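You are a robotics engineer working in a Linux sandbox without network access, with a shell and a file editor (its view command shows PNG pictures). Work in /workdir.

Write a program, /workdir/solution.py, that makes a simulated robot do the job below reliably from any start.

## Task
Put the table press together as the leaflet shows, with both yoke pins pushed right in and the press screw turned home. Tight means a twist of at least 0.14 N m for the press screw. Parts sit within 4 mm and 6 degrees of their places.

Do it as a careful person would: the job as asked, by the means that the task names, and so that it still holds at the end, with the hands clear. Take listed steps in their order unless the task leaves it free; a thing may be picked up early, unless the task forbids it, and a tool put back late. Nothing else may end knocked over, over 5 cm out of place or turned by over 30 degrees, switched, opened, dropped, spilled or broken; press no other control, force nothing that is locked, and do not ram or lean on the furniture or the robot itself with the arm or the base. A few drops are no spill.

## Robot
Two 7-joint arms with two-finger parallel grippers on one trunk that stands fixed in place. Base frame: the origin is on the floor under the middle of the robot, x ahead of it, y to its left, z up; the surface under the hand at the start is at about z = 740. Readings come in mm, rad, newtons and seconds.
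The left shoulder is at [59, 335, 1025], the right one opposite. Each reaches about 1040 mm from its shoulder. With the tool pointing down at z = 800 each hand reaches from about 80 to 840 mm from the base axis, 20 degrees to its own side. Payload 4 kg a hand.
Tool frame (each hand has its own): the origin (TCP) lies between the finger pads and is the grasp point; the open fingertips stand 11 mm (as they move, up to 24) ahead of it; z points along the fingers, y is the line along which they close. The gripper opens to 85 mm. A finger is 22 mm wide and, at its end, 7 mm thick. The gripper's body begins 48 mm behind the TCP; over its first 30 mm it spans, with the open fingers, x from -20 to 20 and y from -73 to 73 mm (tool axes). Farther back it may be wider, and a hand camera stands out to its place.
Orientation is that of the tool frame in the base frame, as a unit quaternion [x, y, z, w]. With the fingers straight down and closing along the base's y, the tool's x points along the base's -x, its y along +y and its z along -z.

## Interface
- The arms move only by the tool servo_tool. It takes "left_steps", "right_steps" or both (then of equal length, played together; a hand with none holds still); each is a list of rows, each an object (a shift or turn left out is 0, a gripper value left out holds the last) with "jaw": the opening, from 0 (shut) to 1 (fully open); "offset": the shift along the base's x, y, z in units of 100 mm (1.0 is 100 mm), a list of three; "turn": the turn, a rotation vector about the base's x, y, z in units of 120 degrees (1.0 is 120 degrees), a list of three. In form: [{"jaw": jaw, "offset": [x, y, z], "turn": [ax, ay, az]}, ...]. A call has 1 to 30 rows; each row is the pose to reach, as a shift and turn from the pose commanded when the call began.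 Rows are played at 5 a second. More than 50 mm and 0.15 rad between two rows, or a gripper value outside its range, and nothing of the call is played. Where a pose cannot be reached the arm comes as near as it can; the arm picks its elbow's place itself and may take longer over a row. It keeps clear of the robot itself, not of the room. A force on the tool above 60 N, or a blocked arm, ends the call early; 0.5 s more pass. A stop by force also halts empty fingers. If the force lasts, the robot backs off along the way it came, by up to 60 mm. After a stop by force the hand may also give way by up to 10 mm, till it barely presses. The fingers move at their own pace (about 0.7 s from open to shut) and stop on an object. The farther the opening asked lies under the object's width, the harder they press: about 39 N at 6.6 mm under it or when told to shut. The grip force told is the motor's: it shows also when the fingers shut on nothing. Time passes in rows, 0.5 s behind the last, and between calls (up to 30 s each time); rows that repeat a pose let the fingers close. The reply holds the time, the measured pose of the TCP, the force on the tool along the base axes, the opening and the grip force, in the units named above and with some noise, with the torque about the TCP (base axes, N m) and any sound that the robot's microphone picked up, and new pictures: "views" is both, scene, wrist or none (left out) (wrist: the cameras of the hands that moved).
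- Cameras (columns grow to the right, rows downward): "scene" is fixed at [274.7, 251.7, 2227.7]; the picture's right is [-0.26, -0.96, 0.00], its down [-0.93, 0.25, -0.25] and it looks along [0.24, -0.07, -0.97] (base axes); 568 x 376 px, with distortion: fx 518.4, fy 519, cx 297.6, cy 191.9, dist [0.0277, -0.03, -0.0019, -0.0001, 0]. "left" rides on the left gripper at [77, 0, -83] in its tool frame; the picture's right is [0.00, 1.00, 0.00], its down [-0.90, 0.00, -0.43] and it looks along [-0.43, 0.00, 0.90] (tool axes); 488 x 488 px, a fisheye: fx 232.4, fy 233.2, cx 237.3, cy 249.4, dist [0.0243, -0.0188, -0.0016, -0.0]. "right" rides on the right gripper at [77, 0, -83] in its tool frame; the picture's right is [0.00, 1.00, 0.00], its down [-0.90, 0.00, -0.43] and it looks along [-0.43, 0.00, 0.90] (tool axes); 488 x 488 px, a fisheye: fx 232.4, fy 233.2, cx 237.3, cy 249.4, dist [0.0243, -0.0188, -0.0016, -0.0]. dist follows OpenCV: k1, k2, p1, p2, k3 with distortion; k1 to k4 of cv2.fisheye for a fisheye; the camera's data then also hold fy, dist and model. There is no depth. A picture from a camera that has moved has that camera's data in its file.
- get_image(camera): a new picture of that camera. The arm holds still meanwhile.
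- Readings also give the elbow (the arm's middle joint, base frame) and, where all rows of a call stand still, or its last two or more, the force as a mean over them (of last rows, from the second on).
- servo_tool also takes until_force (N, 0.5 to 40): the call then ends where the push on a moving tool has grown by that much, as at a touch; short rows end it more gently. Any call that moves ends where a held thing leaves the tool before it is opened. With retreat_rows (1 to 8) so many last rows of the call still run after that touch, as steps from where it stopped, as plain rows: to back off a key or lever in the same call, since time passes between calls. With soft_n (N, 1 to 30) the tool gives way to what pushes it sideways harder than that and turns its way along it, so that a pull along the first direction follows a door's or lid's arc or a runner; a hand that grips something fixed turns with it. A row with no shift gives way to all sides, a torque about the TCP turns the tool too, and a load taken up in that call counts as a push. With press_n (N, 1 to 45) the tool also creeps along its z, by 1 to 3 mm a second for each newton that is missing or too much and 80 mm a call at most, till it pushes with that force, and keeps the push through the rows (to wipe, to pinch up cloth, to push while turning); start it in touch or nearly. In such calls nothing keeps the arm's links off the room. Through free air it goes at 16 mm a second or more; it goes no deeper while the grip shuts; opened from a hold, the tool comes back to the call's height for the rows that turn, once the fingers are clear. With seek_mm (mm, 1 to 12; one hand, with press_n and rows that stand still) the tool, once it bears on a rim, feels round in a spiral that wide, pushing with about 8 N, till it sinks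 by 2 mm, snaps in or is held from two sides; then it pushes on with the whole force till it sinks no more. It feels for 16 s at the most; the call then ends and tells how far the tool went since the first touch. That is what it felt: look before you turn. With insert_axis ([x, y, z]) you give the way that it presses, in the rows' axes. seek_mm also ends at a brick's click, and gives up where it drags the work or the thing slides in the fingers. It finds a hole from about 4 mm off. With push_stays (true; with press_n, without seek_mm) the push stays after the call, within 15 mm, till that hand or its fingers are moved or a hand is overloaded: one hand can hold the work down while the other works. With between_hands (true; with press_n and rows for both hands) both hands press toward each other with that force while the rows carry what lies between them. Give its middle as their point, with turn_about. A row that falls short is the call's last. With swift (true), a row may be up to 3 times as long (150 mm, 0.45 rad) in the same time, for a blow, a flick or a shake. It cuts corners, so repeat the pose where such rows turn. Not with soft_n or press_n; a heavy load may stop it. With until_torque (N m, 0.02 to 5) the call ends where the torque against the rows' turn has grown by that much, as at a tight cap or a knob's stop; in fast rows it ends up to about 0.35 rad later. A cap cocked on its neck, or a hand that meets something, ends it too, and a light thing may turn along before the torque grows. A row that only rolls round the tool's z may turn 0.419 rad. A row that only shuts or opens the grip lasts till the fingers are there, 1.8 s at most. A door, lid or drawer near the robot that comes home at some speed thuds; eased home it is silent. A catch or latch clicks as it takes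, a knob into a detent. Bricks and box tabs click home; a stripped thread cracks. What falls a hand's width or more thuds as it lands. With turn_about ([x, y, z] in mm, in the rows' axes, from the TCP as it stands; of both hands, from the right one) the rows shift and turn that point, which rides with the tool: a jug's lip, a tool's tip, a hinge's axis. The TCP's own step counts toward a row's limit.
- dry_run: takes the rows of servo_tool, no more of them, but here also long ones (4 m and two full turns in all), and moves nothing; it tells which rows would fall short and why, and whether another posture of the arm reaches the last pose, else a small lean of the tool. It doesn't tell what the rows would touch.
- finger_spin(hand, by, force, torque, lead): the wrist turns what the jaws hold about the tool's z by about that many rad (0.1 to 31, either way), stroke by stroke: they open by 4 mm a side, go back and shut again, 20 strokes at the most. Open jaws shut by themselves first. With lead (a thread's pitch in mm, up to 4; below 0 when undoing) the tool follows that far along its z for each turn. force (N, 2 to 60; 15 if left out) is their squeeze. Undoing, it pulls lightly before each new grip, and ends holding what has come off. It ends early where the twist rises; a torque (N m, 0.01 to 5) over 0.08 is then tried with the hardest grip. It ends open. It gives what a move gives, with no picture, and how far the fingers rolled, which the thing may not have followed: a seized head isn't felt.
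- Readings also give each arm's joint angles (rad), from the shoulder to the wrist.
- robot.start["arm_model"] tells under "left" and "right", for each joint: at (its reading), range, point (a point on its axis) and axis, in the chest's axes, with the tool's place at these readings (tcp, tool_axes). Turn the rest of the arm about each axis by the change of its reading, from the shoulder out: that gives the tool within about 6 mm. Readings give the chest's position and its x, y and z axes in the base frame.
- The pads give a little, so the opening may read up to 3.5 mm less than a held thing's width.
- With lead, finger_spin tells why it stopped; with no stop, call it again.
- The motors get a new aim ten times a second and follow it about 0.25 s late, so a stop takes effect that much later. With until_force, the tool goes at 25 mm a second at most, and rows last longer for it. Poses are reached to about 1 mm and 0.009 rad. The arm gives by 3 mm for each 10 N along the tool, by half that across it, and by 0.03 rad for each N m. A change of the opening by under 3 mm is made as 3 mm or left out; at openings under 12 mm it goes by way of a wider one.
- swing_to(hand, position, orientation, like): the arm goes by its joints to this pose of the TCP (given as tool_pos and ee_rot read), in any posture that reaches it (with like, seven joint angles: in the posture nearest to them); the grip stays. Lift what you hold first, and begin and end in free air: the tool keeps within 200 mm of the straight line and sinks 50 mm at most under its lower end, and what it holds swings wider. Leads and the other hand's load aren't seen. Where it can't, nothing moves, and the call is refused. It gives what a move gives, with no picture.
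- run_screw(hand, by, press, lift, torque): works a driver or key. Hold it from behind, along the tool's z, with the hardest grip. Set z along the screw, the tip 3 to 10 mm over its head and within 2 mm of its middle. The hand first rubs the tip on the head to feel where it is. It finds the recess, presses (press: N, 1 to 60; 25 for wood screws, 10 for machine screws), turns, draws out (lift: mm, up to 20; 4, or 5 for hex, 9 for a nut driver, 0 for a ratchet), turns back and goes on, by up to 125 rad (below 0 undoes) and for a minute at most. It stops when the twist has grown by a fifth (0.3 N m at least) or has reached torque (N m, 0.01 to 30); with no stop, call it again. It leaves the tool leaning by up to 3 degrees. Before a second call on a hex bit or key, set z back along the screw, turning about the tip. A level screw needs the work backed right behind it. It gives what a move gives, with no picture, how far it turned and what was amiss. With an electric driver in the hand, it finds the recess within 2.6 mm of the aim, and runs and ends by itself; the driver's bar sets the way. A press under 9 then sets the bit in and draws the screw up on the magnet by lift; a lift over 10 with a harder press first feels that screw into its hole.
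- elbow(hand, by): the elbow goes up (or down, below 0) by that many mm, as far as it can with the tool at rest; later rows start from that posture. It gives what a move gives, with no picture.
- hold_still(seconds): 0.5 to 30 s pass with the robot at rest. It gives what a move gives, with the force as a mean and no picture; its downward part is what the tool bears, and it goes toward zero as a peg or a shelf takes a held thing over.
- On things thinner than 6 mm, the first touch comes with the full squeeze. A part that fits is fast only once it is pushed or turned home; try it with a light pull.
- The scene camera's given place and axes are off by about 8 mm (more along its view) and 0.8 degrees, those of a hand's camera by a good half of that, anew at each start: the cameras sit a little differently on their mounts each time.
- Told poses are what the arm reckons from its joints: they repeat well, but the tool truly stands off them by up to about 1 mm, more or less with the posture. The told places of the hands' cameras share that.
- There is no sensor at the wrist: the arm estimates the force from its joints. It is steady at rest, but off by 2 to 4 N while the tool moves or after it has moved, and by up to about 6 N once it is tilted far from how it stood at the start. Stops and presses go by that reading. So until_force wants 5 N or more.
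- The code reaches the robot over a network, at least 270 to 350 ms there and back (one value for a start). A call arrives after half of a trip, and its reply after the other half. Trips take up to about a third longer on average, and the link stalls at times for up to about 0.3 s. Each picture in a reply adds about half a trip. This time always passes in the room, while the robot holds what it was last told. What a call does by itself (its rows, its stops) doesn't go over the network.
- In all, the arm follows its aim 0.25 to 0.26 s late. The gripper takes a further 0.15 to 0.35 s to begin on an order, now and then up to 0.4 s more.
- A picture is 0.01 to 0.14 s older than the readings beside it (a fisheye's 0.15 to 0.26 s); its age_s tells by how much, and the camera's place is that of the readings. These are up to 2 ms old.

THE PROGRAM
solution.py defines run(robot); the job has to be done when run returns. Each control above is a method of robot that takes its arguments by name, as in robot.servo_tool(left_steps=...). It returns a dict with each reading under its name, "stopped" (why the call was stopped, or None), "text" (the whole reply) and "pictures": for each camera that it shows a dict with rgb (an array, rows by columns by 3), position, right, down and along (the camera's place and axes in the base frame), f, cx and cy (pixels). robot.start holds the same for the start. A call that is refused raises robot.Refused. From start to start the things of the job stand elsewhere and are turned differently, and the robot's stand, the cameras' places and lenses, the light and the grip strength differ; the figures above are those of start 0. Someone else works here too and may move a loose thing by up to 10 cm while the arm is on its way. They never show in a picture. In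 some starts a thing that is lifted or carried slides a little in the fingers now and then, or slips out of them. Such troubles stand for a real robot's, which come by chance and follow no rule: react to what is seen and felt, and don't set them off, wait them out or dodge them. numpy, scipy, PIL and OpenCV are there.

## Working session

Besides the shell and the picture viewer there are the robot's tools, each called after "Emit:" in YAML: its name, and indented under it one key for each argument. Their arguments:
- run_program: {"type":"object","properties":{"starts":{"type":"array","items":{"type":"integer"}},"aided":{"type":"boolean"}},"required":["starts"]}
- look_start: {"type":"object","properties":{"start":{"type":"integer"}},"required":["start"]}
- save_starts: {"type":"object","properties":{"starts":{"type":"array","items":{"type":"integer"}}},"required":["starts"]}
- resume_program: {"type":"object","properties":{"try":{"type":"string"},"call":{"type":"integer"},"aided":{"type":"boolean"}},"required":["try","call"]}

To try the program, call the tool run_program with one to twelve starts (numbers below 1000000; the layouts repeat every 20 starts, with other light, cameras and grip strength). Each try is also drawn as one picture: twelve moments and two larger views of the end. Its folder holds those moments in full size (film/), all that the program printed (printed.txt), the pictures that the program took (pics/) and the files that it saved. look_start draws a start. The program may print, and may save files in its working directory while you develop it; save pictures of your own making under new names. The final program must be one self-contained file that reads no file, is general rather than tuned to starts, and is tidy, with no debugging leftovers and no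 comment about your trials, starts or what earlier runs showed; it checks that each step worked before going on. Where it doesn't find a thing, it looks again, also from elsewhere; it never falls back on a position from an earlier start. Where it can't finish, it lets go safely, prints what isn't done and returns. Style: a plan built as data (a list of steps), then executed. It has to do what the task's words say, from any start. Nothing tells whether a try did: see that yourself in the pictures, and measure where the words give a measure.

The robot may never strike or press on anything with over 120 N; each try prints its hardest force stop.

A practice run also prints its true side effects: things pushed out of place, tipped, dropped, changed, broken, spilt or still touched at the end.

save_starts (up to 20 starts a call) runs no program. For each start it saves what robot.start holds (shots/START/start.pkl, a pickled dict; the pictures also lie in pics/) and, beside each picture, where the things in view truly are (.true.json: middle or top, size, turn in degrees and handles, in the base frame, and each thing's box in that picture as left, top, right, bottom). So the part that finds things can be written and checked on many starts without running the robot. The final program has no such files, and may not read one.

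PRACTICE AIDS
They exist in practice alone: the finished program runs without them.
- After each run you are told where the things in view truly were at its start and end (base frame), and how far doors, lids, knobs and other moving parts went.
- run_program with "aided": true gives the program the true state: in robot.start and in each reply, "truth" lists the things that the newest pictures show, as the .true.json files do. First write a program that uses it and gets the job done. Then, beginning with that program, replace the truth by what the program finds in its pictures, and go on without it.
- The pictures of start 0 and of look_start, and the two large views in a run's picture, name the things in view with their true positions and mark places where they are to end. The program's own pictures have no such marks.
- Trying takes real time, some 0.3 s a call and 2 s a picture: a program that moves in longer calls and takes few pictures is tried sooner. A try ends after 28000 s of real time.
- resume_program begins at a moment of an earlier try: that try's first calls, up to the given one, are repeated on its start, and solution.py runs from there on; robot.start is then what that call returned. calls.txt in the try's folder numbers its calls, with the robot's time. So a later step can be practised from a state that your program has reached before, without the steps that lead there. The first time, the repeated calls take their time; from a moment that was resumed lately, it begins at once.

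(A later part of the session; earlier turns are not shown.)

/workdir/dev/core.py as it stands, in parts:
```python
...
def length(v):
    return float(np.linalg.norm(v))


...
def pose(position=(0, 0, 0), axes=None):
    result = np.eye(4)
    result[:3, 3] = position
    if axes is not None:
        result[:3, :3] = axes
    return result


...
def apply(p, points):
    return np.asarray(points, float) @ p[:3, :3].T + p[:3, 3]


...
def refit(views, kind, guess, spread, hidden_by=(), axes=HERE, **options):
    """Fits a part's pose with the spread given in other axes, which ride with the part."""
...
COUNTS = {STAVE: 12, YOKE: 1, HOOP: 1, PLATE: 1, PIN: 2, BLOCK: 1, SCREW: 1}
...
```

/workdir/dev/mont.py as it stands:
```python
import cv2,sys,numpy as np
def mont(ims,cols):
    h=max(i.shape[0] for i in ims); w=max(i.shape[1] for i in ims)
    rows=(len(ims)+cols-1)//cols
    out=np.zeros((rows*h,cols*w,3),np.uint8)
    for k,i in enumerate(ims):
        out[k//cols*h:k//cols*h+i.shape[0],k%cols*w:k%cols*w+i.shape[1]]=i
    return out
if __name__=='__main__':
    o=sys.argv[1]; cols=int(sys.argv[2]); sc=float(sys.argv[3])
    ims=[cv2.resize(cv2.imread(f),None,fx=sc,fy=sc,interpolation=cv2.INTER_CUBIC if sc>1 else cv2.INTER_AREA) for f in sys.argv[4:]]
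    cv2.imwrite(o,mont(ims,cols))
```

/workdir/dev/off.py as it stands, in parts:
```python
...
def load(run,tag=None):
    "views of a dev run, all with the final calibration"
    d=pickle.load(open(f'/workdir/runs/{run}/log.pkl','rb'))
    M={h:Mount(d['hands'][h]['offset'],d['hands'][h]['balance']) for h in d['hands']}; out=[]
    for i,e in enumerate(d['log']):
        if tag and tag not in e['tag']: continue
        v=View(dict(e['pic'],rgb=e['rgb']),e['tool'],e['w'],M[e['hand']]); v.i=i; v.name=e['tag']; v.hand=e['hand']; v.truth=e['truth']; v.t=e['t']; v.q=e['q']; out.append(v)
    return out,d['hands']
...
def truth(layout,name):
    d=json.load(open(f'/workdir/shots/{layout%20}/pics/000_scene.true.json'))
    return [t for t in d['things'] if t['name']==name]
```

```bash
cd /workdir && cat dev/stavestat.py dev/sumr.py dev/t_reg.py dev/ed.py dev/inject.py; cat runs/025_start102/trace.txt | head -120
```

```text
"per stave: errors along its width before/after the close look, the in-hand correction, pecks"
import sys,re; sys.path.insert(0,'/workdir/dev')
from off import *
rows=[]
for r in sorted(sum((glob.glob(f'/workdir/runs/{n}_*') for n in sys.argv[1:]),[])):
    run=r.split('/')[-1]; L=int(run.split('start')[1])%20
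    T=np.array([t['centre'][:2] for t in truth(L,'oak stave')]); log=pickle.load(open(r+'/log.pkl','rb'))['log']
    for blk in open(r+'/trace.txt').read().split('STEP ')[1:]:
        if not blk.startswith('stand stave') or 'INJECT' in blk or 'DETOUR' in blk: continue
        m=re.search(r'pre #(\d+) (\S+)',blk); h=re.search(r'held #(\d+) (\S+) (\d+)',blk)
        if not m or not h: continue
        e=log[int(m[1])]; a,b=e['truth']['pre']; k=np.linalg.norm(T-a[:2,3],axis=1).argmin()
        if abs(a[2,3]-846)>1 or length(T[k]-a[:2,3])>20: continue
        tx=unit(e['tool'][:2,0]); g,f=log[int(h[1])]['truth']['held']; foot=lambda p: apply(p,(0,0,-100))
        n=len(re.findall('peck',blk)); ok='TROUBLE' not in blk
        rows.append((run,int(blk.split()[2]),int(m[1]),int(h[1]),(a[:2,3]-T[k])@tx,(b[:2,3]-T[k])@tx,(foot(f)-foot(g))[0],(foot(f)-foot(g))[1],float(h[2]),int(h[3]),n,ok))
pickle.dump(rows,open('/tmp/rows.pkl','wb'))
A=np.array([r[4:] for r in rows],float); print(len(A),'pecks',np.bincount(A[:,6].astype(int)))
print('guess err',A[:,0].mean(),A[:,0].std(),'pre err',A[:,1].mean(),A[:,1].std(),'held dx',A[:,2].mean(),A[:,2].std(),'dy',A[:,3].mean(),A[:,3].std(),'corr',np.corrcoef(A[:,1],A[:,2])[0,1])
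for r in rows:
    if r[10]>3 or abs(r[5])>2.4 or abs(r[6])>2: print(*[f'{x:.1f}' if isinstance(x,float) else x for x in r])
"sumr.py NNN : short summary of the traces of a run"
import sys,glob,re
for f in sorted(glob.glob(f'/workdir/runs/{sys.argv[1]}_*/trace.txt'),key=lambda f:int(f.split('start')[1].split('/')[0])):
    L=open(f).read().split('\n'); out=[]; pk={}; kind=None
    for l in L:
        if l.startswith('JOB'): kind=l.split()[1] if l.split()[1]!='press' and l.split()[1]!='pressing' else l.split()[2]; pk.setdefault(kind,[]).append(0)
        if l.startswith('  peck') and kind: pk[kind][-1]+=1
        if re.match(r'TROUBLE|SLIP|CRASH|   SHORT|   STOP(?!.*held thing)|  grip|DETOUR|GAVEUP|  stray found',l): out.append(re.sub(r'TROUBLE .*?(in a slot|the staves|inside|sockets|right in|the nut|home|closely at the press screw) ','T ',l)[:int(sys.argv[2]) if len(sys.argv)>2 else 170])
    out=[l for i,l in enumerate(out) if (i==0 or l!=out[i-1]) and 'slipped out' not in l]
    print('==',f.split('/')[-2],' '.join(k+':'+','.join(map(str,v)) for k,v in pk.items()),'swings',sum('SWING' in l for l in L),'strokes',sum('  stroke' in l for l in L),'free',sum('tighten free' in l for l in L),[l.split()[-3::2] for l in L if 'tighten [' in l][:4])
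    for l in out[:int(sys.argv[3]) if len(sys.argv)>3 else 8]: print('   ',l.strip())
"t_reg.py NNN : the planner on the first saved state of every step of a batch"
import sys,glob; sys.path.insert(0,'/workdir/dev')
from t_state import *
QUIET[0]=True
for r in sorted(glob.glob(f'/workdir/runs/{sys.argv[1]}_*')):
    run=r.split('/')[-1]; steps=[p['step'] for p in pickle.load(open(r+'/log.pkl','rb'))['points']]; out=[]
    for w in sys.argv[2:] or ('stave 12','the hoop','plate','the yoke','pin 1','pin 2','the nut'):
        if any(w in s for s in steps):
            B,kind,seats=bench_at(run,w,0)
            if not B.of_kind(kind): out.append(w+':?'); continue
            j=Planner(B).next_job(kind,seats); out.append(f"{w}:"+(f"{'' if j.seat in seats else 'D'}{j.hand.name[0]}{j.cost:.0f}" if j else 'NONE'))
    print(run,*out,flush=True)
def sub(p,a,b):
    p='/workdir/src/'+p.replace('.py','')+'.py' if not p.startswith('/') else p
    s=open(p).read(); assert s.count(a)==1,(p,s.count(a),a); open(p,'w').write(s.replace(a,b))
def between(p,a,z,b):
    "replace from the start of a up to the start of z (z None: to the end)"
    p='/workdir/src/'+p.replace('.py','')+'.py' if not p.startswith('/') else p
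    s=open(p).read(); assert s.count(a)==1,(p,s.count(a),a); i=s.index(a); j=len(s) if z is None else s.index(z,i+1)
    open(p,'w').write(s[:i]+b+s[j:])


# ---- dev harness: let go of some parts in mid-carry, and go on after a step that fails
DROP_ODDS = {"stave": 1.0, "hoop": 0.5, "pressing plate": 0.4, "pin": 1.0, "press screw": 0.4}
_rng, _todo, _count = [None], {}, {}
_travel = Hand.travel
def _dropping(self, goal, solids, opening=None):
    if _rng[0] is None:
        r = _rng[0] = np.random.default_rng(int(abs(self.robot.start["left_tool_pos"][0] * 1000 + self.robot.start["pictures"]["left"]["f"] * 1000)))
        for name, p in DROP_ODDS.items():
            if r.random() < p: _todo[name] = int(r.integers({"stave": 12, "pin": 2}.get(name, 1)))
        trace("DROPS", _todo)
    if self.load and not hasattr(self.load, "counted"):
        self.load.counted = True; name = self.load.kind.name
        _count[name] = _count.get(name, -1) + 1
        if _todo.get(name) == _count[name]:
            path = self.route(self.pose, self.joints, goal, solids, self.points(), CARRY_STEP)
            if path:
                self.play(path[:int(_rng[0].integers(1, len(path) + 1))])
                trace("INJECT", name, where(self.pose))
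                self.set_opening(self.load.width + 14)
                self.set_opening(0)
    return _travel(self, goal, solids, opening)
Hand.travel = _dropping
_carry_out = carry_out
def carry_out(bench, step):
    ok = _carry_out(bench, step)
    if not ok:
        trace("GAVEUP", step.name); print("GAVE UP", step.name); bench.leads = []
        if step.arguments and step.arguments[0] is not YOKE and step.arguments[0] is not SCREW:
            COUNTS[step.arguments[0]] -= 1
            return True
    return ok
STEP find the base 0 call 0
STEP look over the table 55 call 21
     rack 0.46 0.61 0.49 0.43 0.42 0.43 0.60 [ 475. -144.]
  found stave [ 581. -131.  846.] [0. 0. 1.]
  found stave [ 538. -136.  846.] [0. 0. 1.]
  found stave [ 496. -143.  846.] [0. 0. 1.]
  found stave [ 454. -147.  846.] [0. 0. 1.]
  found stave [ 413. -152.  846.] [0. 0. 1.]
  found stave [ 371. -157.  846.] [0. 0. 1.]
  found yoke [ 532. -365.  922.] [ 0. -0.  1.]
     pin 0.7 0.67 [ 404. -229.] -2
     pin 0.69 0.62 [ 404. -273.] 0
     pin 0.45 0.1 [262.  21.] -90
     pin 0.41 0.52 [ 366. -228.] 179
  found pin [ 404. -229.  758.] [ 1.   -0.03  0.  ]
  found pin [ 404. -273.  758.] [1. 0. 0.]
     block 0.47 [ 527. -251.] 0.32 [ 635. -343.] 0.35 [ 429. -373.] 0.33 [ 409. -152.] 0.34 [ 569. -132.] 0.33 [ 577. -348.]
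  found block [ 527. -251.  740.] [0. 0. 1.]
     screw 0.32/0.57 [ 651. -211.  740.]U 0.34/0.36 [ 403. -231.  740.]U 0.28/0.33 [ 431. -238.  753.]
  found press screw [ 651. -211.  740.] [0. 0. 1.]
     rack 0.76 0.87 0.75 0.74 0.88 0.81 0.76 [506. 260.]
  found stave [608. 235. 846.] [0. 0. 1.]
  found stave [568. 245. 846.] [0. 0. 1.]
  found stave [526. 255. 846.] [0. 0. 1.]
  found stave [485. 265. 846.] [0. 0. 1.]
  found stave [444. 275. 846.] [0. 0. 1.]
  found stave [404. 285. 846.] [0. 0. 1.]
  found hoop [385. 470. 759.] [0. 0. 1.]
  found pressing plate [611. 470. 740.] [0. 0. 1.]
STEP stand stave 1 in a slot 106 call 38
JOB stave left cost 29 0 w 11.0 take [608. 235. 844.] yaw 76 lean [0. 0.] put [438.   6. 883.] yaw 180 lean [-0.  0.]
  pre #17 0.65 30 [ 0.6 -0.   0. ] [0.  0.  0.3]
  at [0.12 0.74 0.1 ] [ 0.2 -0.3 -1.8]
  hover [-0.1  0.2 -0.5] 29.8 10.9 [ 0.62  0.49 -0.13  1.38  0.06  1.27 -0.75]
  held #18 0.57 17 [-2.   0.2 -1.1] [ 0.2 -0.3 -0.1]
  base #18 1.00 353 [ 0.1  0.7 -0.3] [0.2 0.1 0. ]
  peck [0. 0.] 7.6 then 19.5/21.6 [ 1.5 -1.5  1. ] [-1.53  0.86  2.1 ]
  press -1.1 [-0.1  1.9  4.4]
STEP stand stave 2 in a slot 148 call 57
JOB stave left cost 29 0 w 11.0 take [568. 245. 844.] yaw 76 lean [0. 0.] put [406.  15. 883.] yaw 150 lean [-0.  0.]
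  pre #19 0.63 29 [-0.3  0.3  0. ] [ 0.   0.  -0.3]
  at [0.09 0.8  0.4 ] [ 1.1 -1.5 -1.7]
  hover [-0.4  0.2 -1.6] 29.7 10.9 [ 0.52  0.45 -0.32  1.48  0.14  1.24 -0.32]
  held #20 0.70 14 [-0.1  0.2 -0. ] [ 0.1  0.  -0.1]
  base #20 1.00 328 [ 0.3  0.3 -0.2] [ 0.1 -0.  -0. ]
  peck [0. 0.] 8.0 then 21.5/21.6 [ 2.2 -1.   7.1] [-0.15 -0.24  0.09]
  press -1.3 [-0.5 -0.6  4.7]
STEP stand stave 3 in a slot 190 call 76
JOB stave left cost 28 0 w 11.0 take [526. 255. 844.] yaw 76 lean [0. 0.] put [383.  38. 883.] yaw 120 lean [-0.  0.]
  pre #21 0.63 29 [-0.2  0.1  0. ] [ 0.  0. -0.]
  at [-0.48  0.03  0.3 ] [ 0.1  0.9 -1.8]
  hover [1.  0.3 1.2] 29.8 10.9 [ 0.4   0.39 -0.48  1.59  0.2   1.21  0.13]
  held #22 0.60 12 [-0.   0.1  0. ] [ 0.1 -0.  -0.1]
  base #22 1.00 301 [ 0.6  0.1 -0.3] [ 0.1 -0.  -0. ]
  peck [0. 0.] -6.6
  peck [-0.7  -1.21] -0.2 then 9.2/21.6 [ 1.5 -0.5  1. ] [ 0.6   0.71 12.41]
  press -1.3 [-1.6  0.4  6.2]
STEP stand stave 4 in a slot 234 call 98
JOB stave left cost 27 0 w 11.0 take [485. 265. 844.] yaw 76 lean [0. 0.] put [471. 125. 883.] yaw 150 lean [-0.  0.]
  pre #23 0.65 30 [ 0.4 -0.3  0. ] [0.  0.  0.1]
  at [ 0.42 -0.33 -0.3 ] [ 0.   0.7 -0.2]
  hover [-0.5  1.  -0.6] 29.5 10.9 [ 0.25  0.42 -0.31  1.51  0.13  1.23 -0.05]
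  held #24 0.85 17 [-0.3  0.1 -0.1] [ 0.1 -0.  -0.1]
  base #24 1.00 298 [-0.1  0.1 -0.3] [ 0.  -0.1  0. ]
  peck [0. 0.] 7.8 then 21.7/21.6 [-0.7  0.4  6.9] [-0.75 -0.05 -0.15]
  press -1.4 [-3.2  1.3  6.9]
STEP stand stave 5 in a slot 273 call 117
JOB stave left cost 27 0 w 11.0 take [444. 275. 844.] yaw 76 lean [0. 0.] put [470.  14. 883.] yaw 30 lean [0. 0.]
  pre #25 0.85 39 [ 0.3 -0.9  0. ] [0.  0.  0.3]
  at [0.36 0.96 0.3 ] [-0.3  1.  -0.9]
  hover [-0.9  0.2 -0.6] 29.7 10.9 [ 0.24  0.66 -0.79  1.28  0.45  1.39  1.62]
  held #26 0.75 15 [ 0.4 -0.2  0. ] [-0.1 -0.5  0.1]
  base #26 0.99 253 [ 0.4 -0.1 -0. ] [-0.  0.  0.]
  peck [0. 0.] 8.1 then 21.7/21.6 [-1.4  0.5  8.2] [ 0.77 -0.04 -0.08]
  press -1.4 [-0.6  1.5  4.9]
STEP stand stave 6 in a slot 315 call 136
JOB stave left cost 26 0 w 11.0 take [404. 285. 844.] yaw 76 lean [0. 0.] put [494.  38. 883.] yaw 60 lean [0. 0.]
  pre #27 0.63 29 [-0.2  0.3  0. ] [ 0.   0.  -0.6]
  at [ 0.39  0.03 -0.5 ] [-0.8  1.6  0.1]
  hover [-1.1 -2.7  0.5] 30.2 10.9 [ 0.22  0.65 -0.7   1.26  0.41  1.38  1.21]
  held #28 0.85 17 [-0.3 -0.  -0. ] [0.  0.1 0. ]
  base #28 0.98 238 [ 0.3 -0.2 -0.4] [-0.  0.  0.]
  peck [0. 0.] 7.5 then 21.9/21.6 [-1.3  0.1  7. ] [ 0.22  0.17 -0.34]
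  press -1.6 [2.1 0.9 2.9]
STEP stand stave 7 in a slot 355 call 155
JOB stave right cost 29 0 w 11.0 take [ 581. -131.  844.] yaw 97 lean [-0.  0.] put [496. 101. 883.] yaw -60 lean [ 0. -0.]
  pre #29 0.63 29 [1.3 0.9 0. ] [0. 0. 0.]
  at [0.34 0.04 0.1 ] [1.2 1.6 0.3]
  hover [1.1 0.2 0.1] 29.7 10.9 [ 0.56  0.85 -0.62  0.82  0.45  1.57  1.09]
  held #30 0.45 9 [-0.1 -0.1  0. ] [-0.1  0.   0. ]
  base #30 1.00 213 [-0.3  0.2 -0.3] [ 0. -0.  0.]
  peck [0. 0.] -0.1
  peck [-0.7  -1.21] 1.3
  peck [ 0.7  -1.21] 8.6 then 21.9/21.6 [-2.3  3.6  6.4] [-2.36  0.41 -0.3 ]
  press -1.3 [0.7 0.1 6.4]
STEP stand stave 8 in a slot 422 call 183
JOB stave right cost 30 0 w 11.0 take [ 538. -136.  844.] yaw 97 lean [-0.  0.] put [440. 133. 883.] yaw 180 lean [-0.  0.]
  pre #31 0.74 34 [-0.3 -0.7  0. ] [0.  0.  0.7]
  at [-0.2  -0.21 -0.4 ] [0.8 0.1 0.4]
  hover [1.3 0.5 0.1] 30.1 10.9 [ 0.85  0.74 -0.07  0.92  0.05  1.47 -0.92]
  held #32 0.36 8 [-1.   0.1 -0.7] [ 0.1 -0.3 -0. ]
  base #32 0.99 200 [-0.1  0.4 -0.3] [ 0.1 -0.1 -0. ]
  peck [0. 0.] 7.2 then 18.7/21.6 [0.7 0.8 2.7] [-0.32 -0.19  2.9 ]
  press -1.0 [-0.6  0.2  4.8]
STEP stand stave 9 in a slot 467 call 203
JOB stave right cost 27 0 w 11.0 take [ 496. -143.  844.] yaw 97 lean [-0.  0.] put [385. 101. 883.] yaw -120 lean [-0. -0.]
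  pre #33 0.74 34 [ 1.5 -0.5  0. ] [0. 0. 0.]
  at [ 0.26 -0.07  1.2 ] [0.9 1.8 2. ]
  hover [1.1 1.2 0. ] 29.8 10.9 [ 0.76  0.61 -0.3   1.21  0.18  1.35 -0.01]
  held #34 0.20 4 [0.6 0.2 0. ] [ 0.1 -0.5 -0.1]
  base #34 1.00 177 [-0.4 -0.4 -0.2] [-0.   0.   0.1]
  peck [0. 0.] -0.4
  peck [-0.7  -1.21] -0.1
  peck [ 0.7  -1.21] 6.6 then 21.1/21.6 [3.1 2.5 4.7] [-1.46 -0.93  0.5 ]
  press -1.0 [ 0.1 -0.9  8.9]
STEP stand stave 10 in a slot 521 call 228
JOB stave right cost 28 0 w 11.0 take [ 454. -147.  844.] yaw 97 lean [-0.  0.] put [408. 125. 883.] yaw -150 lean [-0. -0.]
  pre #35 0.65 30 [-0.8 -0.7  0. ] [0.  0.  0.3]
  at [ 0.15  0.27 -0.2 ] [1.5 0.7 1.4]
  hover [0.8 0.1 0.4] 30.2 10.9 [ 0.85  0.68 -0.12  1.06  0.08  1.41 -0.45]
```

```bash
cd /workdir && sed -n 150,383p src/30_vision.py; cat dev/t_rack.py
```

```text
        which[scores > best] = len(keys)
        best = np.maximum(best, scores)
        keys.append(key)
    found = []
    for _ in range(count):
        at = np.unravel_index(best.argmax(), best.shape)
        found.append((float(best[at]), grid[at], keys[which[at]]))
        best[np.linalg.norm(grid - grid[at], axis=-1) < apart] = -np.inf
    return found


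def best_match(image, grid, stencils):
    """Score, point and key of the stencil that suits the image best."""
    return peaks(((key, filtered(image, stencil)) for key, stencil in stencils), grid)[0]


def ramp(value, low, high):
    return np.clip((value - low) / (high - low), 0, 1)


def redness(rgb):
    r, g, b = rgb[..., 0], rgb[..., 1], rgb[..., 2]
    return ramp((r - g) / (r + g + 12), 0.14, 0.22) * ramp((g - b) / (r - g + 1).clip(1), 0.45, 0.25)


def lightness(rgb):
    return np.log((rgb.mean(-1) + 10) / 160)


def greyness(rgb):
    return ramp(np.ptp(rgb, axis=-1) / (rgb.max(-1) + 30), 0.2, 0.1)


def blackness(rgb):
    return ramp(rgb.mean(-1), 125, 65) * ramp((rgb[..., 0] - rgb[..., 2]) / (rgb[..., 0] + 20), 0.18, 0.08)


def woodiness(rgb):
    return ramp((rgb[..., 0] - rgb[..., 2]) / (rgb.max(-1) + 30), 0.04, 0.15)


def grain(rgb):
    """A chart's edges as complex numbers: their strength, and twice the direction across them."""
    light = lightness(rgb).astype(np.float32)
    slope = (cv2.Sobel(light, -1, 1, 0) + 1j * cv2.Sobel(light, -1, 0, 1)) / 8
    return ramp(np.abs(slope), 0.012, 0.07) * np.exp(2j * np.angle(slope))


def bright_red(rgb):
    return rgb[..., 0] / 100


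def edginess(rgb):
    return cv2.GaussianBlur(np.abs(grain(rgb)), (0, 0), 0.8)


def glint(rgb):
    """Grey with much light and dark close together, as on chrome."""
    light = lightness(rgb).astype(np.float32)
    near = np.ones((7, 7), np.uint8)
    return ramp(cv2.dilate(light, near) - cv2.erode(light, near), 0.15, 0.7) * greyness(rgb)


def oakness(rgb):
    r, g, b = rgb[..., 0], rgb[..., 1], rgb[..., 2]
    return ramp((g - b) / (g + b + 14), 0.13, 0.24) * ramp((r - g) / (r + g + 12), 0.5, 0.38) * ramp(r - g, 0, 8)


def greenness(rgb):
    r, g, b = rgb[..., 0], rgb[..., 1], rgb[..., 2]
    return ramp((g - r) / (g + r + 24), 0.02, 0.07) * ramp((g - b) / (g + b + 24), -0.02, 0.01)


# ---------------------------------------------------------------- fitting outlines to pictures
# An outline is an array with a row for each edge point: the point, the edge's direction,
# and the direction in which the part's own colour lies.

def straight_edge(a, b, inward, spacing=4.0, trim=2.0):
    a, b = np.asarray(a, float), np.asarray(b, float)
    span = length(b - a)
    count = max(1, int((span - 2 * trim) / spacing) + 1)
    along = np.linspace(trim, span - trim, count) if count > 1 else np.array([span / 2])
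    direction = (b - a) / span
    return np.hstack([a + along[:, None] * direction, np.tile([*direction, *inward], (count, 1))])


def round_edge(radius, z, angles, inward=-1.0):
    c, s = np.cos(np.radians(angles)), np.sin(np.radians(angles))
    zero = np.zeros_like(c)
    return np.column_stack([radius * c, radius * s, zero + z, -s, c, zero, inward * c, inward * s, zero])


def rectangle_edges(half_x, half_y, z, inward=-1.0, spacing=4.0):
    return np.vstack([straight_edge((s * half_x, -half_y, z), (s * half_x, half_y, z), inward * s * X, spacing)
                      for s in (1, -1)] +
                     [straight_edge((-half_x, s * half_y, z), (half_x, s * half_y, z), inward * s * Y, spacing)
                      for s in (1, -1)])


def moved(p, outline):
    return np.hstack([apply(p, outline[:, :3]), outline[:, 3:6] @ p[:3, :3].T, outline[:, 6:] @ p[:3, :3].T])


def box_outline(eye, low, high, spacing=(4.0, 4.0, 4.0), rounding=0.0):
    """The edges of a box that stand against the background."""
    corners, edges = np.array([low, high], float), []
    facing = [[eye[k] < low[k], eye[k] > high[k]] for k in range(3)]
    for along in range(3):
        j, k = (along + 1) % 3, (along + 2) % 3
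        for side_j, side_k in itertools.product((0, 1), repeat=2):
            if facing[j][side_j] != facing[k][side_k]:
                a, inward, direction = np.zeros(3), np.zeros(3), np.eye(3)[along]
                a[j], a[k] = corners[side_j, j], corners[side_k, k]
                inward[j], inward[k] = 1 - 2 * side_j, 1 - 2 * side_k
                normal = unit(np.cross(direction, eye - a))
                normal *= np.sign(normal @ inward)
                a += rounding * (inward - normal)
                edges.append(straight_edge(a + low[along] * direction, a + high[along] * direction, normal,
                                           spacing[along], 2.0 + rounding / 2))
    return np.vstack(edges)


def cylinder_outline(eye, radius, low, high, ends=(True, True), spacing=3.0):
    """The edges of a cylinder about the z axis that stand against the background."""
    toward = heading(eye)
    half = np.degrees(np.arccos(min(1.0, radius / max(length(eye[:2]), 1e-6))))
    edges = [np.zeros((0, 9))]
    if half > 5:
        for side in (toward - half, toward + half):
            out = turn(Z, side)[:3, 0]
            edges.append(straight_edge(radius * out + low * Z, radius * out + high * Z, -out, spacing))
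    angles = np.arange(0, 360, min(30.0, np.degrees(spacing / radius)))
    near = np.abs(wrap(angles - toward)) < half
    for wanted, z, sign in ((ends[0], low, -1), (ends[1], high, 1)):
        if wanted:
            rim = round_edge(radius, z, angles[~near if (eye[2] - z) * sign > 0 else near])
            rim[:, 8] = -sign
            edges.append(rim)
    return np.vstack(edges)


@dataclass
class Marks:
    """Where a picture shows the points of an outline."""
    points: np.ndarray
    uv: np.ndarray
    normals: np.ndarray
    crispness: np.ndarray
    expected: int

    def misses(self, view, to_camera):
        return ((view.pixels(apply(to_camera, self.points)) - self.uv) * self.normals).sum(-1)


def find_edges(view, part, outline, reach, tint, camera=None):
    """Looks up to reach pixels to both sides of each outline point for the real edge."""
    outline = outline[view.shows(apply(part, outline[:, :3]))]
    to_camera = inverse(view.camera() if camera is None else camera) @ part
    uv, ahead, inside = (view.pixels(apply(to_camera, outline[:, :3] + 0.1 * step))
                         for step in (0.0, outline[:, 3:6], outline[:, 6:]))
    along = unit(ahead - uv)
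    normals = along[:, ::-1] * [-1, 1]
    normals = normals * np.where(((inside - uv) * normals).sum(-1) < 0, -1, 1)[:, None]
    steps = np.arange(-reach - 2, reach + 2.01, 0.25)
    line = uv[:, None] + steps[:, None] * normals[:, None]
    profile = sum(view.colours(line + k * along[:, None]) for k in (-1, 0, 1)) / 3
    light = (profile.clip(0) / 255) ** 1.6
    slope = np.linalg.norm(light[:, 11:-5] - light[:, 5:-11], axis=-1)
    steps = steps[8:-8]
    score = slope * np.exp(-0.5 * (steps / (1.2 * reach)) ** 2)
    contrast = np.linalg.norm(profile[:, 11:-5] - profile[:, 5:-11], axis=-1)
    usable = contrast > 5
    if tint is not None:
        own = tint(profile)
        change = own[:, 16:] - own[:, :-16]
        score, usable = score * np.clip(change, 0, 0.7), usable & (change > 0.08)
    usable[:, 1:-1] &= (slope[:, 1:-1] >= slope[:, :-2]) & (slope[:, 1:-1] >= slope[:, 2:])
    usable[:, [0, -1]] = False
    found = usable.any(-1)
    rows = np.flatnonzero(found)
    peak = np.where(usable, score, -1).argmax(-1)[found]
    a, b, c = (slope[rows, peak + k] for k in (-1, 0, 1))
    offset = steps[peak] + 0.25 * (a - c) / (2 * (a - 2 * b + c) - 1e-12)
    return Marks(outline[found, :3], uv[found] + offset[:, None] * normals[found], normals[found],
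                 ramp(contrast[rows, peak], 6, 22), len(outline))


def robust_solve(misses, spread, start, scale):
    """Gauss-Newton on pixel misses that heeds outliers little, with a prior of this spread about zero."""
    value, spread = np.array(start, float), np.asarray(spread, float)
    free = np.flatnonzero(spread > 0)
    for _ in range(5):
        now = misses(value)
        slopes = np.column_stack([(misses(value + 0.01 * np.eye(len(value))[k]) - now) / 0.01 for k in free])
        weighted = slopes.T / (1 + (now / scale) ** 2)
        prior = 1 / spread[free] ** 2
        value[free] -= np.linalg.solve(weighted @ slopes + np.diag(prior), weighted @ now + prior * value[free])
    return value


@dataclass
class Fit:
    pose: np.ndarray
    share: float        # of the outline's points in view, those that were found in their place
    count: int          # how many these are
    crisp: float        # the same share, with faint edges counting less

    @property
    def weight(self):
        return self.count * self.crisp ** 2


def fit_outline(views, model, guess, spread, tint=None, reaches=(4, 2.5, 1.5), carried=False):
    """Fits a part's pose to pictures. model(eye) gives its outline as seen from a point in its own frame.

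    spread tells how far the guess may be off along and about the part's axes.
    A carried part's pose is given and returned in the frame of the tool that took the pictures.
    """
    step = np.zeros(6)
    holders = [view.tool if carried else np.eye(4) for view in views]
    cameras = [inverse(view.camera()) @ holder for view, holder in zip(views, holders)]
    for reach in reaches:
        parts = [holder @ nudged(guess, step) for holder in holders]
        marks = [find_edges(view, part, model(apply(inverse(part), view.eye)), reach, tint)
                 for view, part in zip(views, parts)]

        def misses(trial):
            part = nudged(guess, trial)
            return np.concatenate([m.misses(v, c @ part) for m, v, c in zip(marks, views, cameras)])

        step = robust_solve(misses, spread, step, reach / 3.5)
    hits, expected = np.abs(misses(step)) < 0.8, max(1, sum(m.expected for m in marks))
    crispness = np.concatenate([m.crispness for m in marks])
    return Fit(nudged(guess, step), hits.sum() / expected, int(hits.sum()), hits @ crispness / expected)
"survey and pre-look errors of staves against the truth, from logs"
import sys,re; sys.path.insert(0,'/workdir/dev')
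from off import *
for r in sorted(sum((glob.glob(f'/workdir/runs/{n}_*') for n in sys.argv[1:]),[])):
    run=r.split('/')[-1]; L=int(run.split('start')[1])%20
    T=np.array([t['centre'][:2] for t in truth(L,'oak stave')])
    d=pickle.load(open(r+'/log.pkl','rb')); g=[];f=[]
    for e in d['log']:
        if e['tag']=='pre stave' and 'pre' in e['truth']:
            a,b=e['truth']['pre']
            if abs(a[2,3]-846)>1: continue
            k=np.linalg.norm(T-a[:2,3],axis=1).argmin()
            if length(T[k]-a[:2,3])>20: continue
            g.append((a[:2,3]-T[k])@a[:2,:2]); f.append((b[:2,3]-T[k])@a[:2,:2])
    if g: print(run,len(g),'guess max',np.abs(g).max(0).round(1),'pre max',np.abs(f).max(0).round(1),re.findall(r'rack (\S+)',open(r+'/trace.txt').read().split('STEP stand')[0]))
```

```bash
cd /workdir && cat dev/off.py dev/t_state.py; ls dev; ls runs | awk -F_ '{print $1}' | uniq -c | tail -8
```

```text
import sys; sys.path.insert(0,'/workdir/dev')
from core import *
import core, pickle, time
from mont import mont
np.set_printoptions(suppress=True,precision=2,linewidth=200)
def save(f,im): cv2.imwrite(f,np.ascontiguousarray(np.clip(im,0,255).astype(np.uint8)[:,:,::-1]))
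def oldlog(f,M=None):
    M=M or {'left':Mount(),'right':Mount()}; out=[]
    for e in pickle.load(open(f,'rb')):
        v=View(e['pic'],pose(e['p'],e['R']),e['w'],M[e['hand']]); v.name=e['name']; v.hand=e['hand']; out.append(v)
    return out,M
def draw(view,items,k=3,box=None,g=.8):
    "items: list of (pose, model or outline)"
    im=cv2.resize(255*(view.rgb/255)**g,None,fx=k,fy=k,interpolation=cv2.INTER_CUBIC).clip(0,255).astype(np.uint8); allp=[]
    for i,(p,m) in enumerate(items):
        o=m(apply(inverse(p),view.eye)) if callable(m) else m
        P=apply(p,o[:,:3]); uv=view.project(P); ok=view.shows(P); allp.append(uv)
        for q,s in zip(uv,ok): cv2.circle(im,tuple(int(round(16*((a+.5)*k-.5))) for a in q),20,[(0,255,0),(0,255,255),(255,255,0)][i%3] if s else (255,0,255),-1,cv2.LINE_AA,4)
    if box:
        c=np.vstack(allp); c=((c.min(0)+c.max(0))/2*k).astype(int); h=box*k//2; im=np.pad(im,((h,h),(h,h),(0,0))); c=np.clip(c,0,488*k-1); im=im[c[1]:c[1]+2*h,c[0]:c[0]+2*h]
    return im
def load(run,tag=None):
    "views of a dev run, all with the final calibration"
    d=pickle.load(open(f'/workdir/runs/{run}/log.pkl','rb'))
    M={h:Mount(d['hands'][h]['offset'],d['hands'][h]['balance']) for h in d['hands']}; out=[]
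    for i,e in enumerate(d['log']):
        if tag and tag not in e['tag']: continue
        v=View(dict(e['pic'],rgb=e['rgb']),e['tool'],e['w'],M[e['hand']]); v.i=i; v.name=e['tag']; v.hand=e['hand']; v.truth=e['truth']; v.t=e['t']; v.q=e['q']; out.append(v)
    return out,d['hands']
def sheet(vs,f,cols=5,k=.7):
    save(f,mont([cv2.resize(v.rgb,None,fx=k,fy=k,interpolation=cv2.INTER_AREA if k<1 else cv2.INTER_CUBIC).clip(0,255).astype(np.uint8) for v in vs],cols))
import glob, json
SURVEYS={int(d.split('start')[1])%20:d.split('/')[-1] for d in sorted(glob.glob('/workdir/runs/00[789]_*')) if 'start33' not in d}
def truth(layout,name):
    d=json.load(open(f'/workdir/shots/{layout%20}/pics/000_scene.true.json'))
    return [t for t in d['things'] if t['name']==name]
"t_state.py run:word[:nth] ... : the planner on a saved state (the last one of the step by default)"
import sys; sys.path.insert(0,'/workdir/dev')
from off import *
class Rb: pass
def bench_at(run,word,nth=-1):
    d=pickle.load(open(f'/workdir/runs/{run}/log.pkl','rb')); n=int(run.split('start')[1])
    p=[p for p in d['points'] if word in p['step']][nth]
    rb=Rb(); rb.start=pickle.load(open(f'/workdir/shots/{n%20}/start.pkl','rb')); B=Bench(rb); restore(B,p['state'])
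    kind,seats=[s.arguments for s in PLAN if s.name==p['step']][0]
    return B,kind,[s for s in seats if s not in B.filled]
def say(j,seats):
    return f"{'direct' if j.seat in seats else 'detour'} {j.hand.name[0]} c{j.cost:.0f} h{j.hold.cost:.0f} w{j.hold.width:.0f} {where(j.grip)} -> {where(j.home@j.hold.tool)}" if j else 'NONE'
if __name__=='__main__':
  QUIET[0]=True
  for a in sys.argv[1:]:
    a=a.split(':'); B,kind,seats=bench_at(a[0],a[1],*map(int,a[2:]))
    for part in B.of_kind(kind):
        P=Planner(B); t=time.time(); j=P.job_for([part],seats)
        n=[sum(P.take(part,h,o)[0]<np.inf for o in hs) for h in B.hands for hs in (kind.holds,kind.rough_holds)]
        print(a[0],kind.name,(part.middle-B.base[:3,3]*(1,1,0)).round(),'base',B.base[:2,3].round(),'axis',part.pose[:3,2],'takes',n,f'{time.time()-t:.0f}s',say(j,seats),flush=True)
build.sh
core.py
devtools.py
ed.py
embed.py
explib.py
fit0.py
fit1.py
geo.py
inject.py
kin.py
ld.py
m_hoop.py
m_pin.py
m_screw.py
m_self.py
m_stave.py
m_survey.py
m_yoke.py
mont.py
mount17.pkl
mount2.pkl
off.py
pinstat.py
stavestat.py
sumr.py
t_core.py
t_drag.py
t_drop.py
t_held.py
t_plan.py
t_rack.py
t_reg.py
t_state.py
t_stray.py
topdown.py
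      4 019
     12 020
     12 021
     12 022
     12 023
      6 024
     12 025
      1 026
```

```bash
cd /workdir && cat > /tmp/t_pre.py <<'E'
import sys; sys.path.insert(0,'/workdir/dev')
from off import *
K={k.name:k for k in COUNTS}
out={}
for r in sorted(glob.glob('/workdir/runs/02[2345]_*')):
    run=r.split('/')[-1]
    vs,H=load(run,'pre ')
    for v in vs:
        name=v.name[4:]
        if 'pre' not in v.truth or name=='stave': continue
        g,f=v.truth['pre']; kind=K[name]
        a,b=(refit([v],kind,g,(s,s,0,0,0,2),[],pose(apply(g,kind.middle)),reaches=(7,4,2.5,1.5)) for s in (3,1))
        out.setdefault(name,[]).append((length(apply(a.pose,kind.middle)-apply(b.pose,kind.middle)),length(apply(a.pose,kind.middle)-apply(g,kind.middle)),a.share,b.share))
for n,x in out.items():
    x=np.array(x); ok=x[:,2]>0.3
    print(n,len(x),'diff max',np.sort(x[ok,0])[-4:],'moves',np.sort(x[ok,1])[-4:],'share change',np.sort(x[:,3]-x[:,2])[[0,1,-2,-1]])
E
OMP_NUM_THREADS=1 python3 /tmp/t_pre.py
```

```text
hoop 30 diff max [0.3  0.33 0.44 0.49] moves [3.02 3.04 3.32 4.36] share change [-0.05 -0.03  0.06  0.09]
pressing plate 31 diff max [0.33 0.36 1.96 2.69] moves [2.79 2.93 3.46 3.5 ] share change [-0.09 -0.03  0.04  0.06]
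yoke 25 diff max [0.02 0.03 0.04 0.09] moves [0.73 0.87 1.29 1.37] share change [-0.01 -0.01  0.    0.  ]
pin 84 diff max [2.18 2.31 2.45 2.72] moves [4.33 4.35 4.51 4.63] share change [-0.23 -0.1   0.05  0.06]
press screw 43 diff max [0.62 0.64 0.71 1.12] moves [2.4  2.49 2.68 3.33] share change [-0.05 -0.04  0.09  0.18]
```

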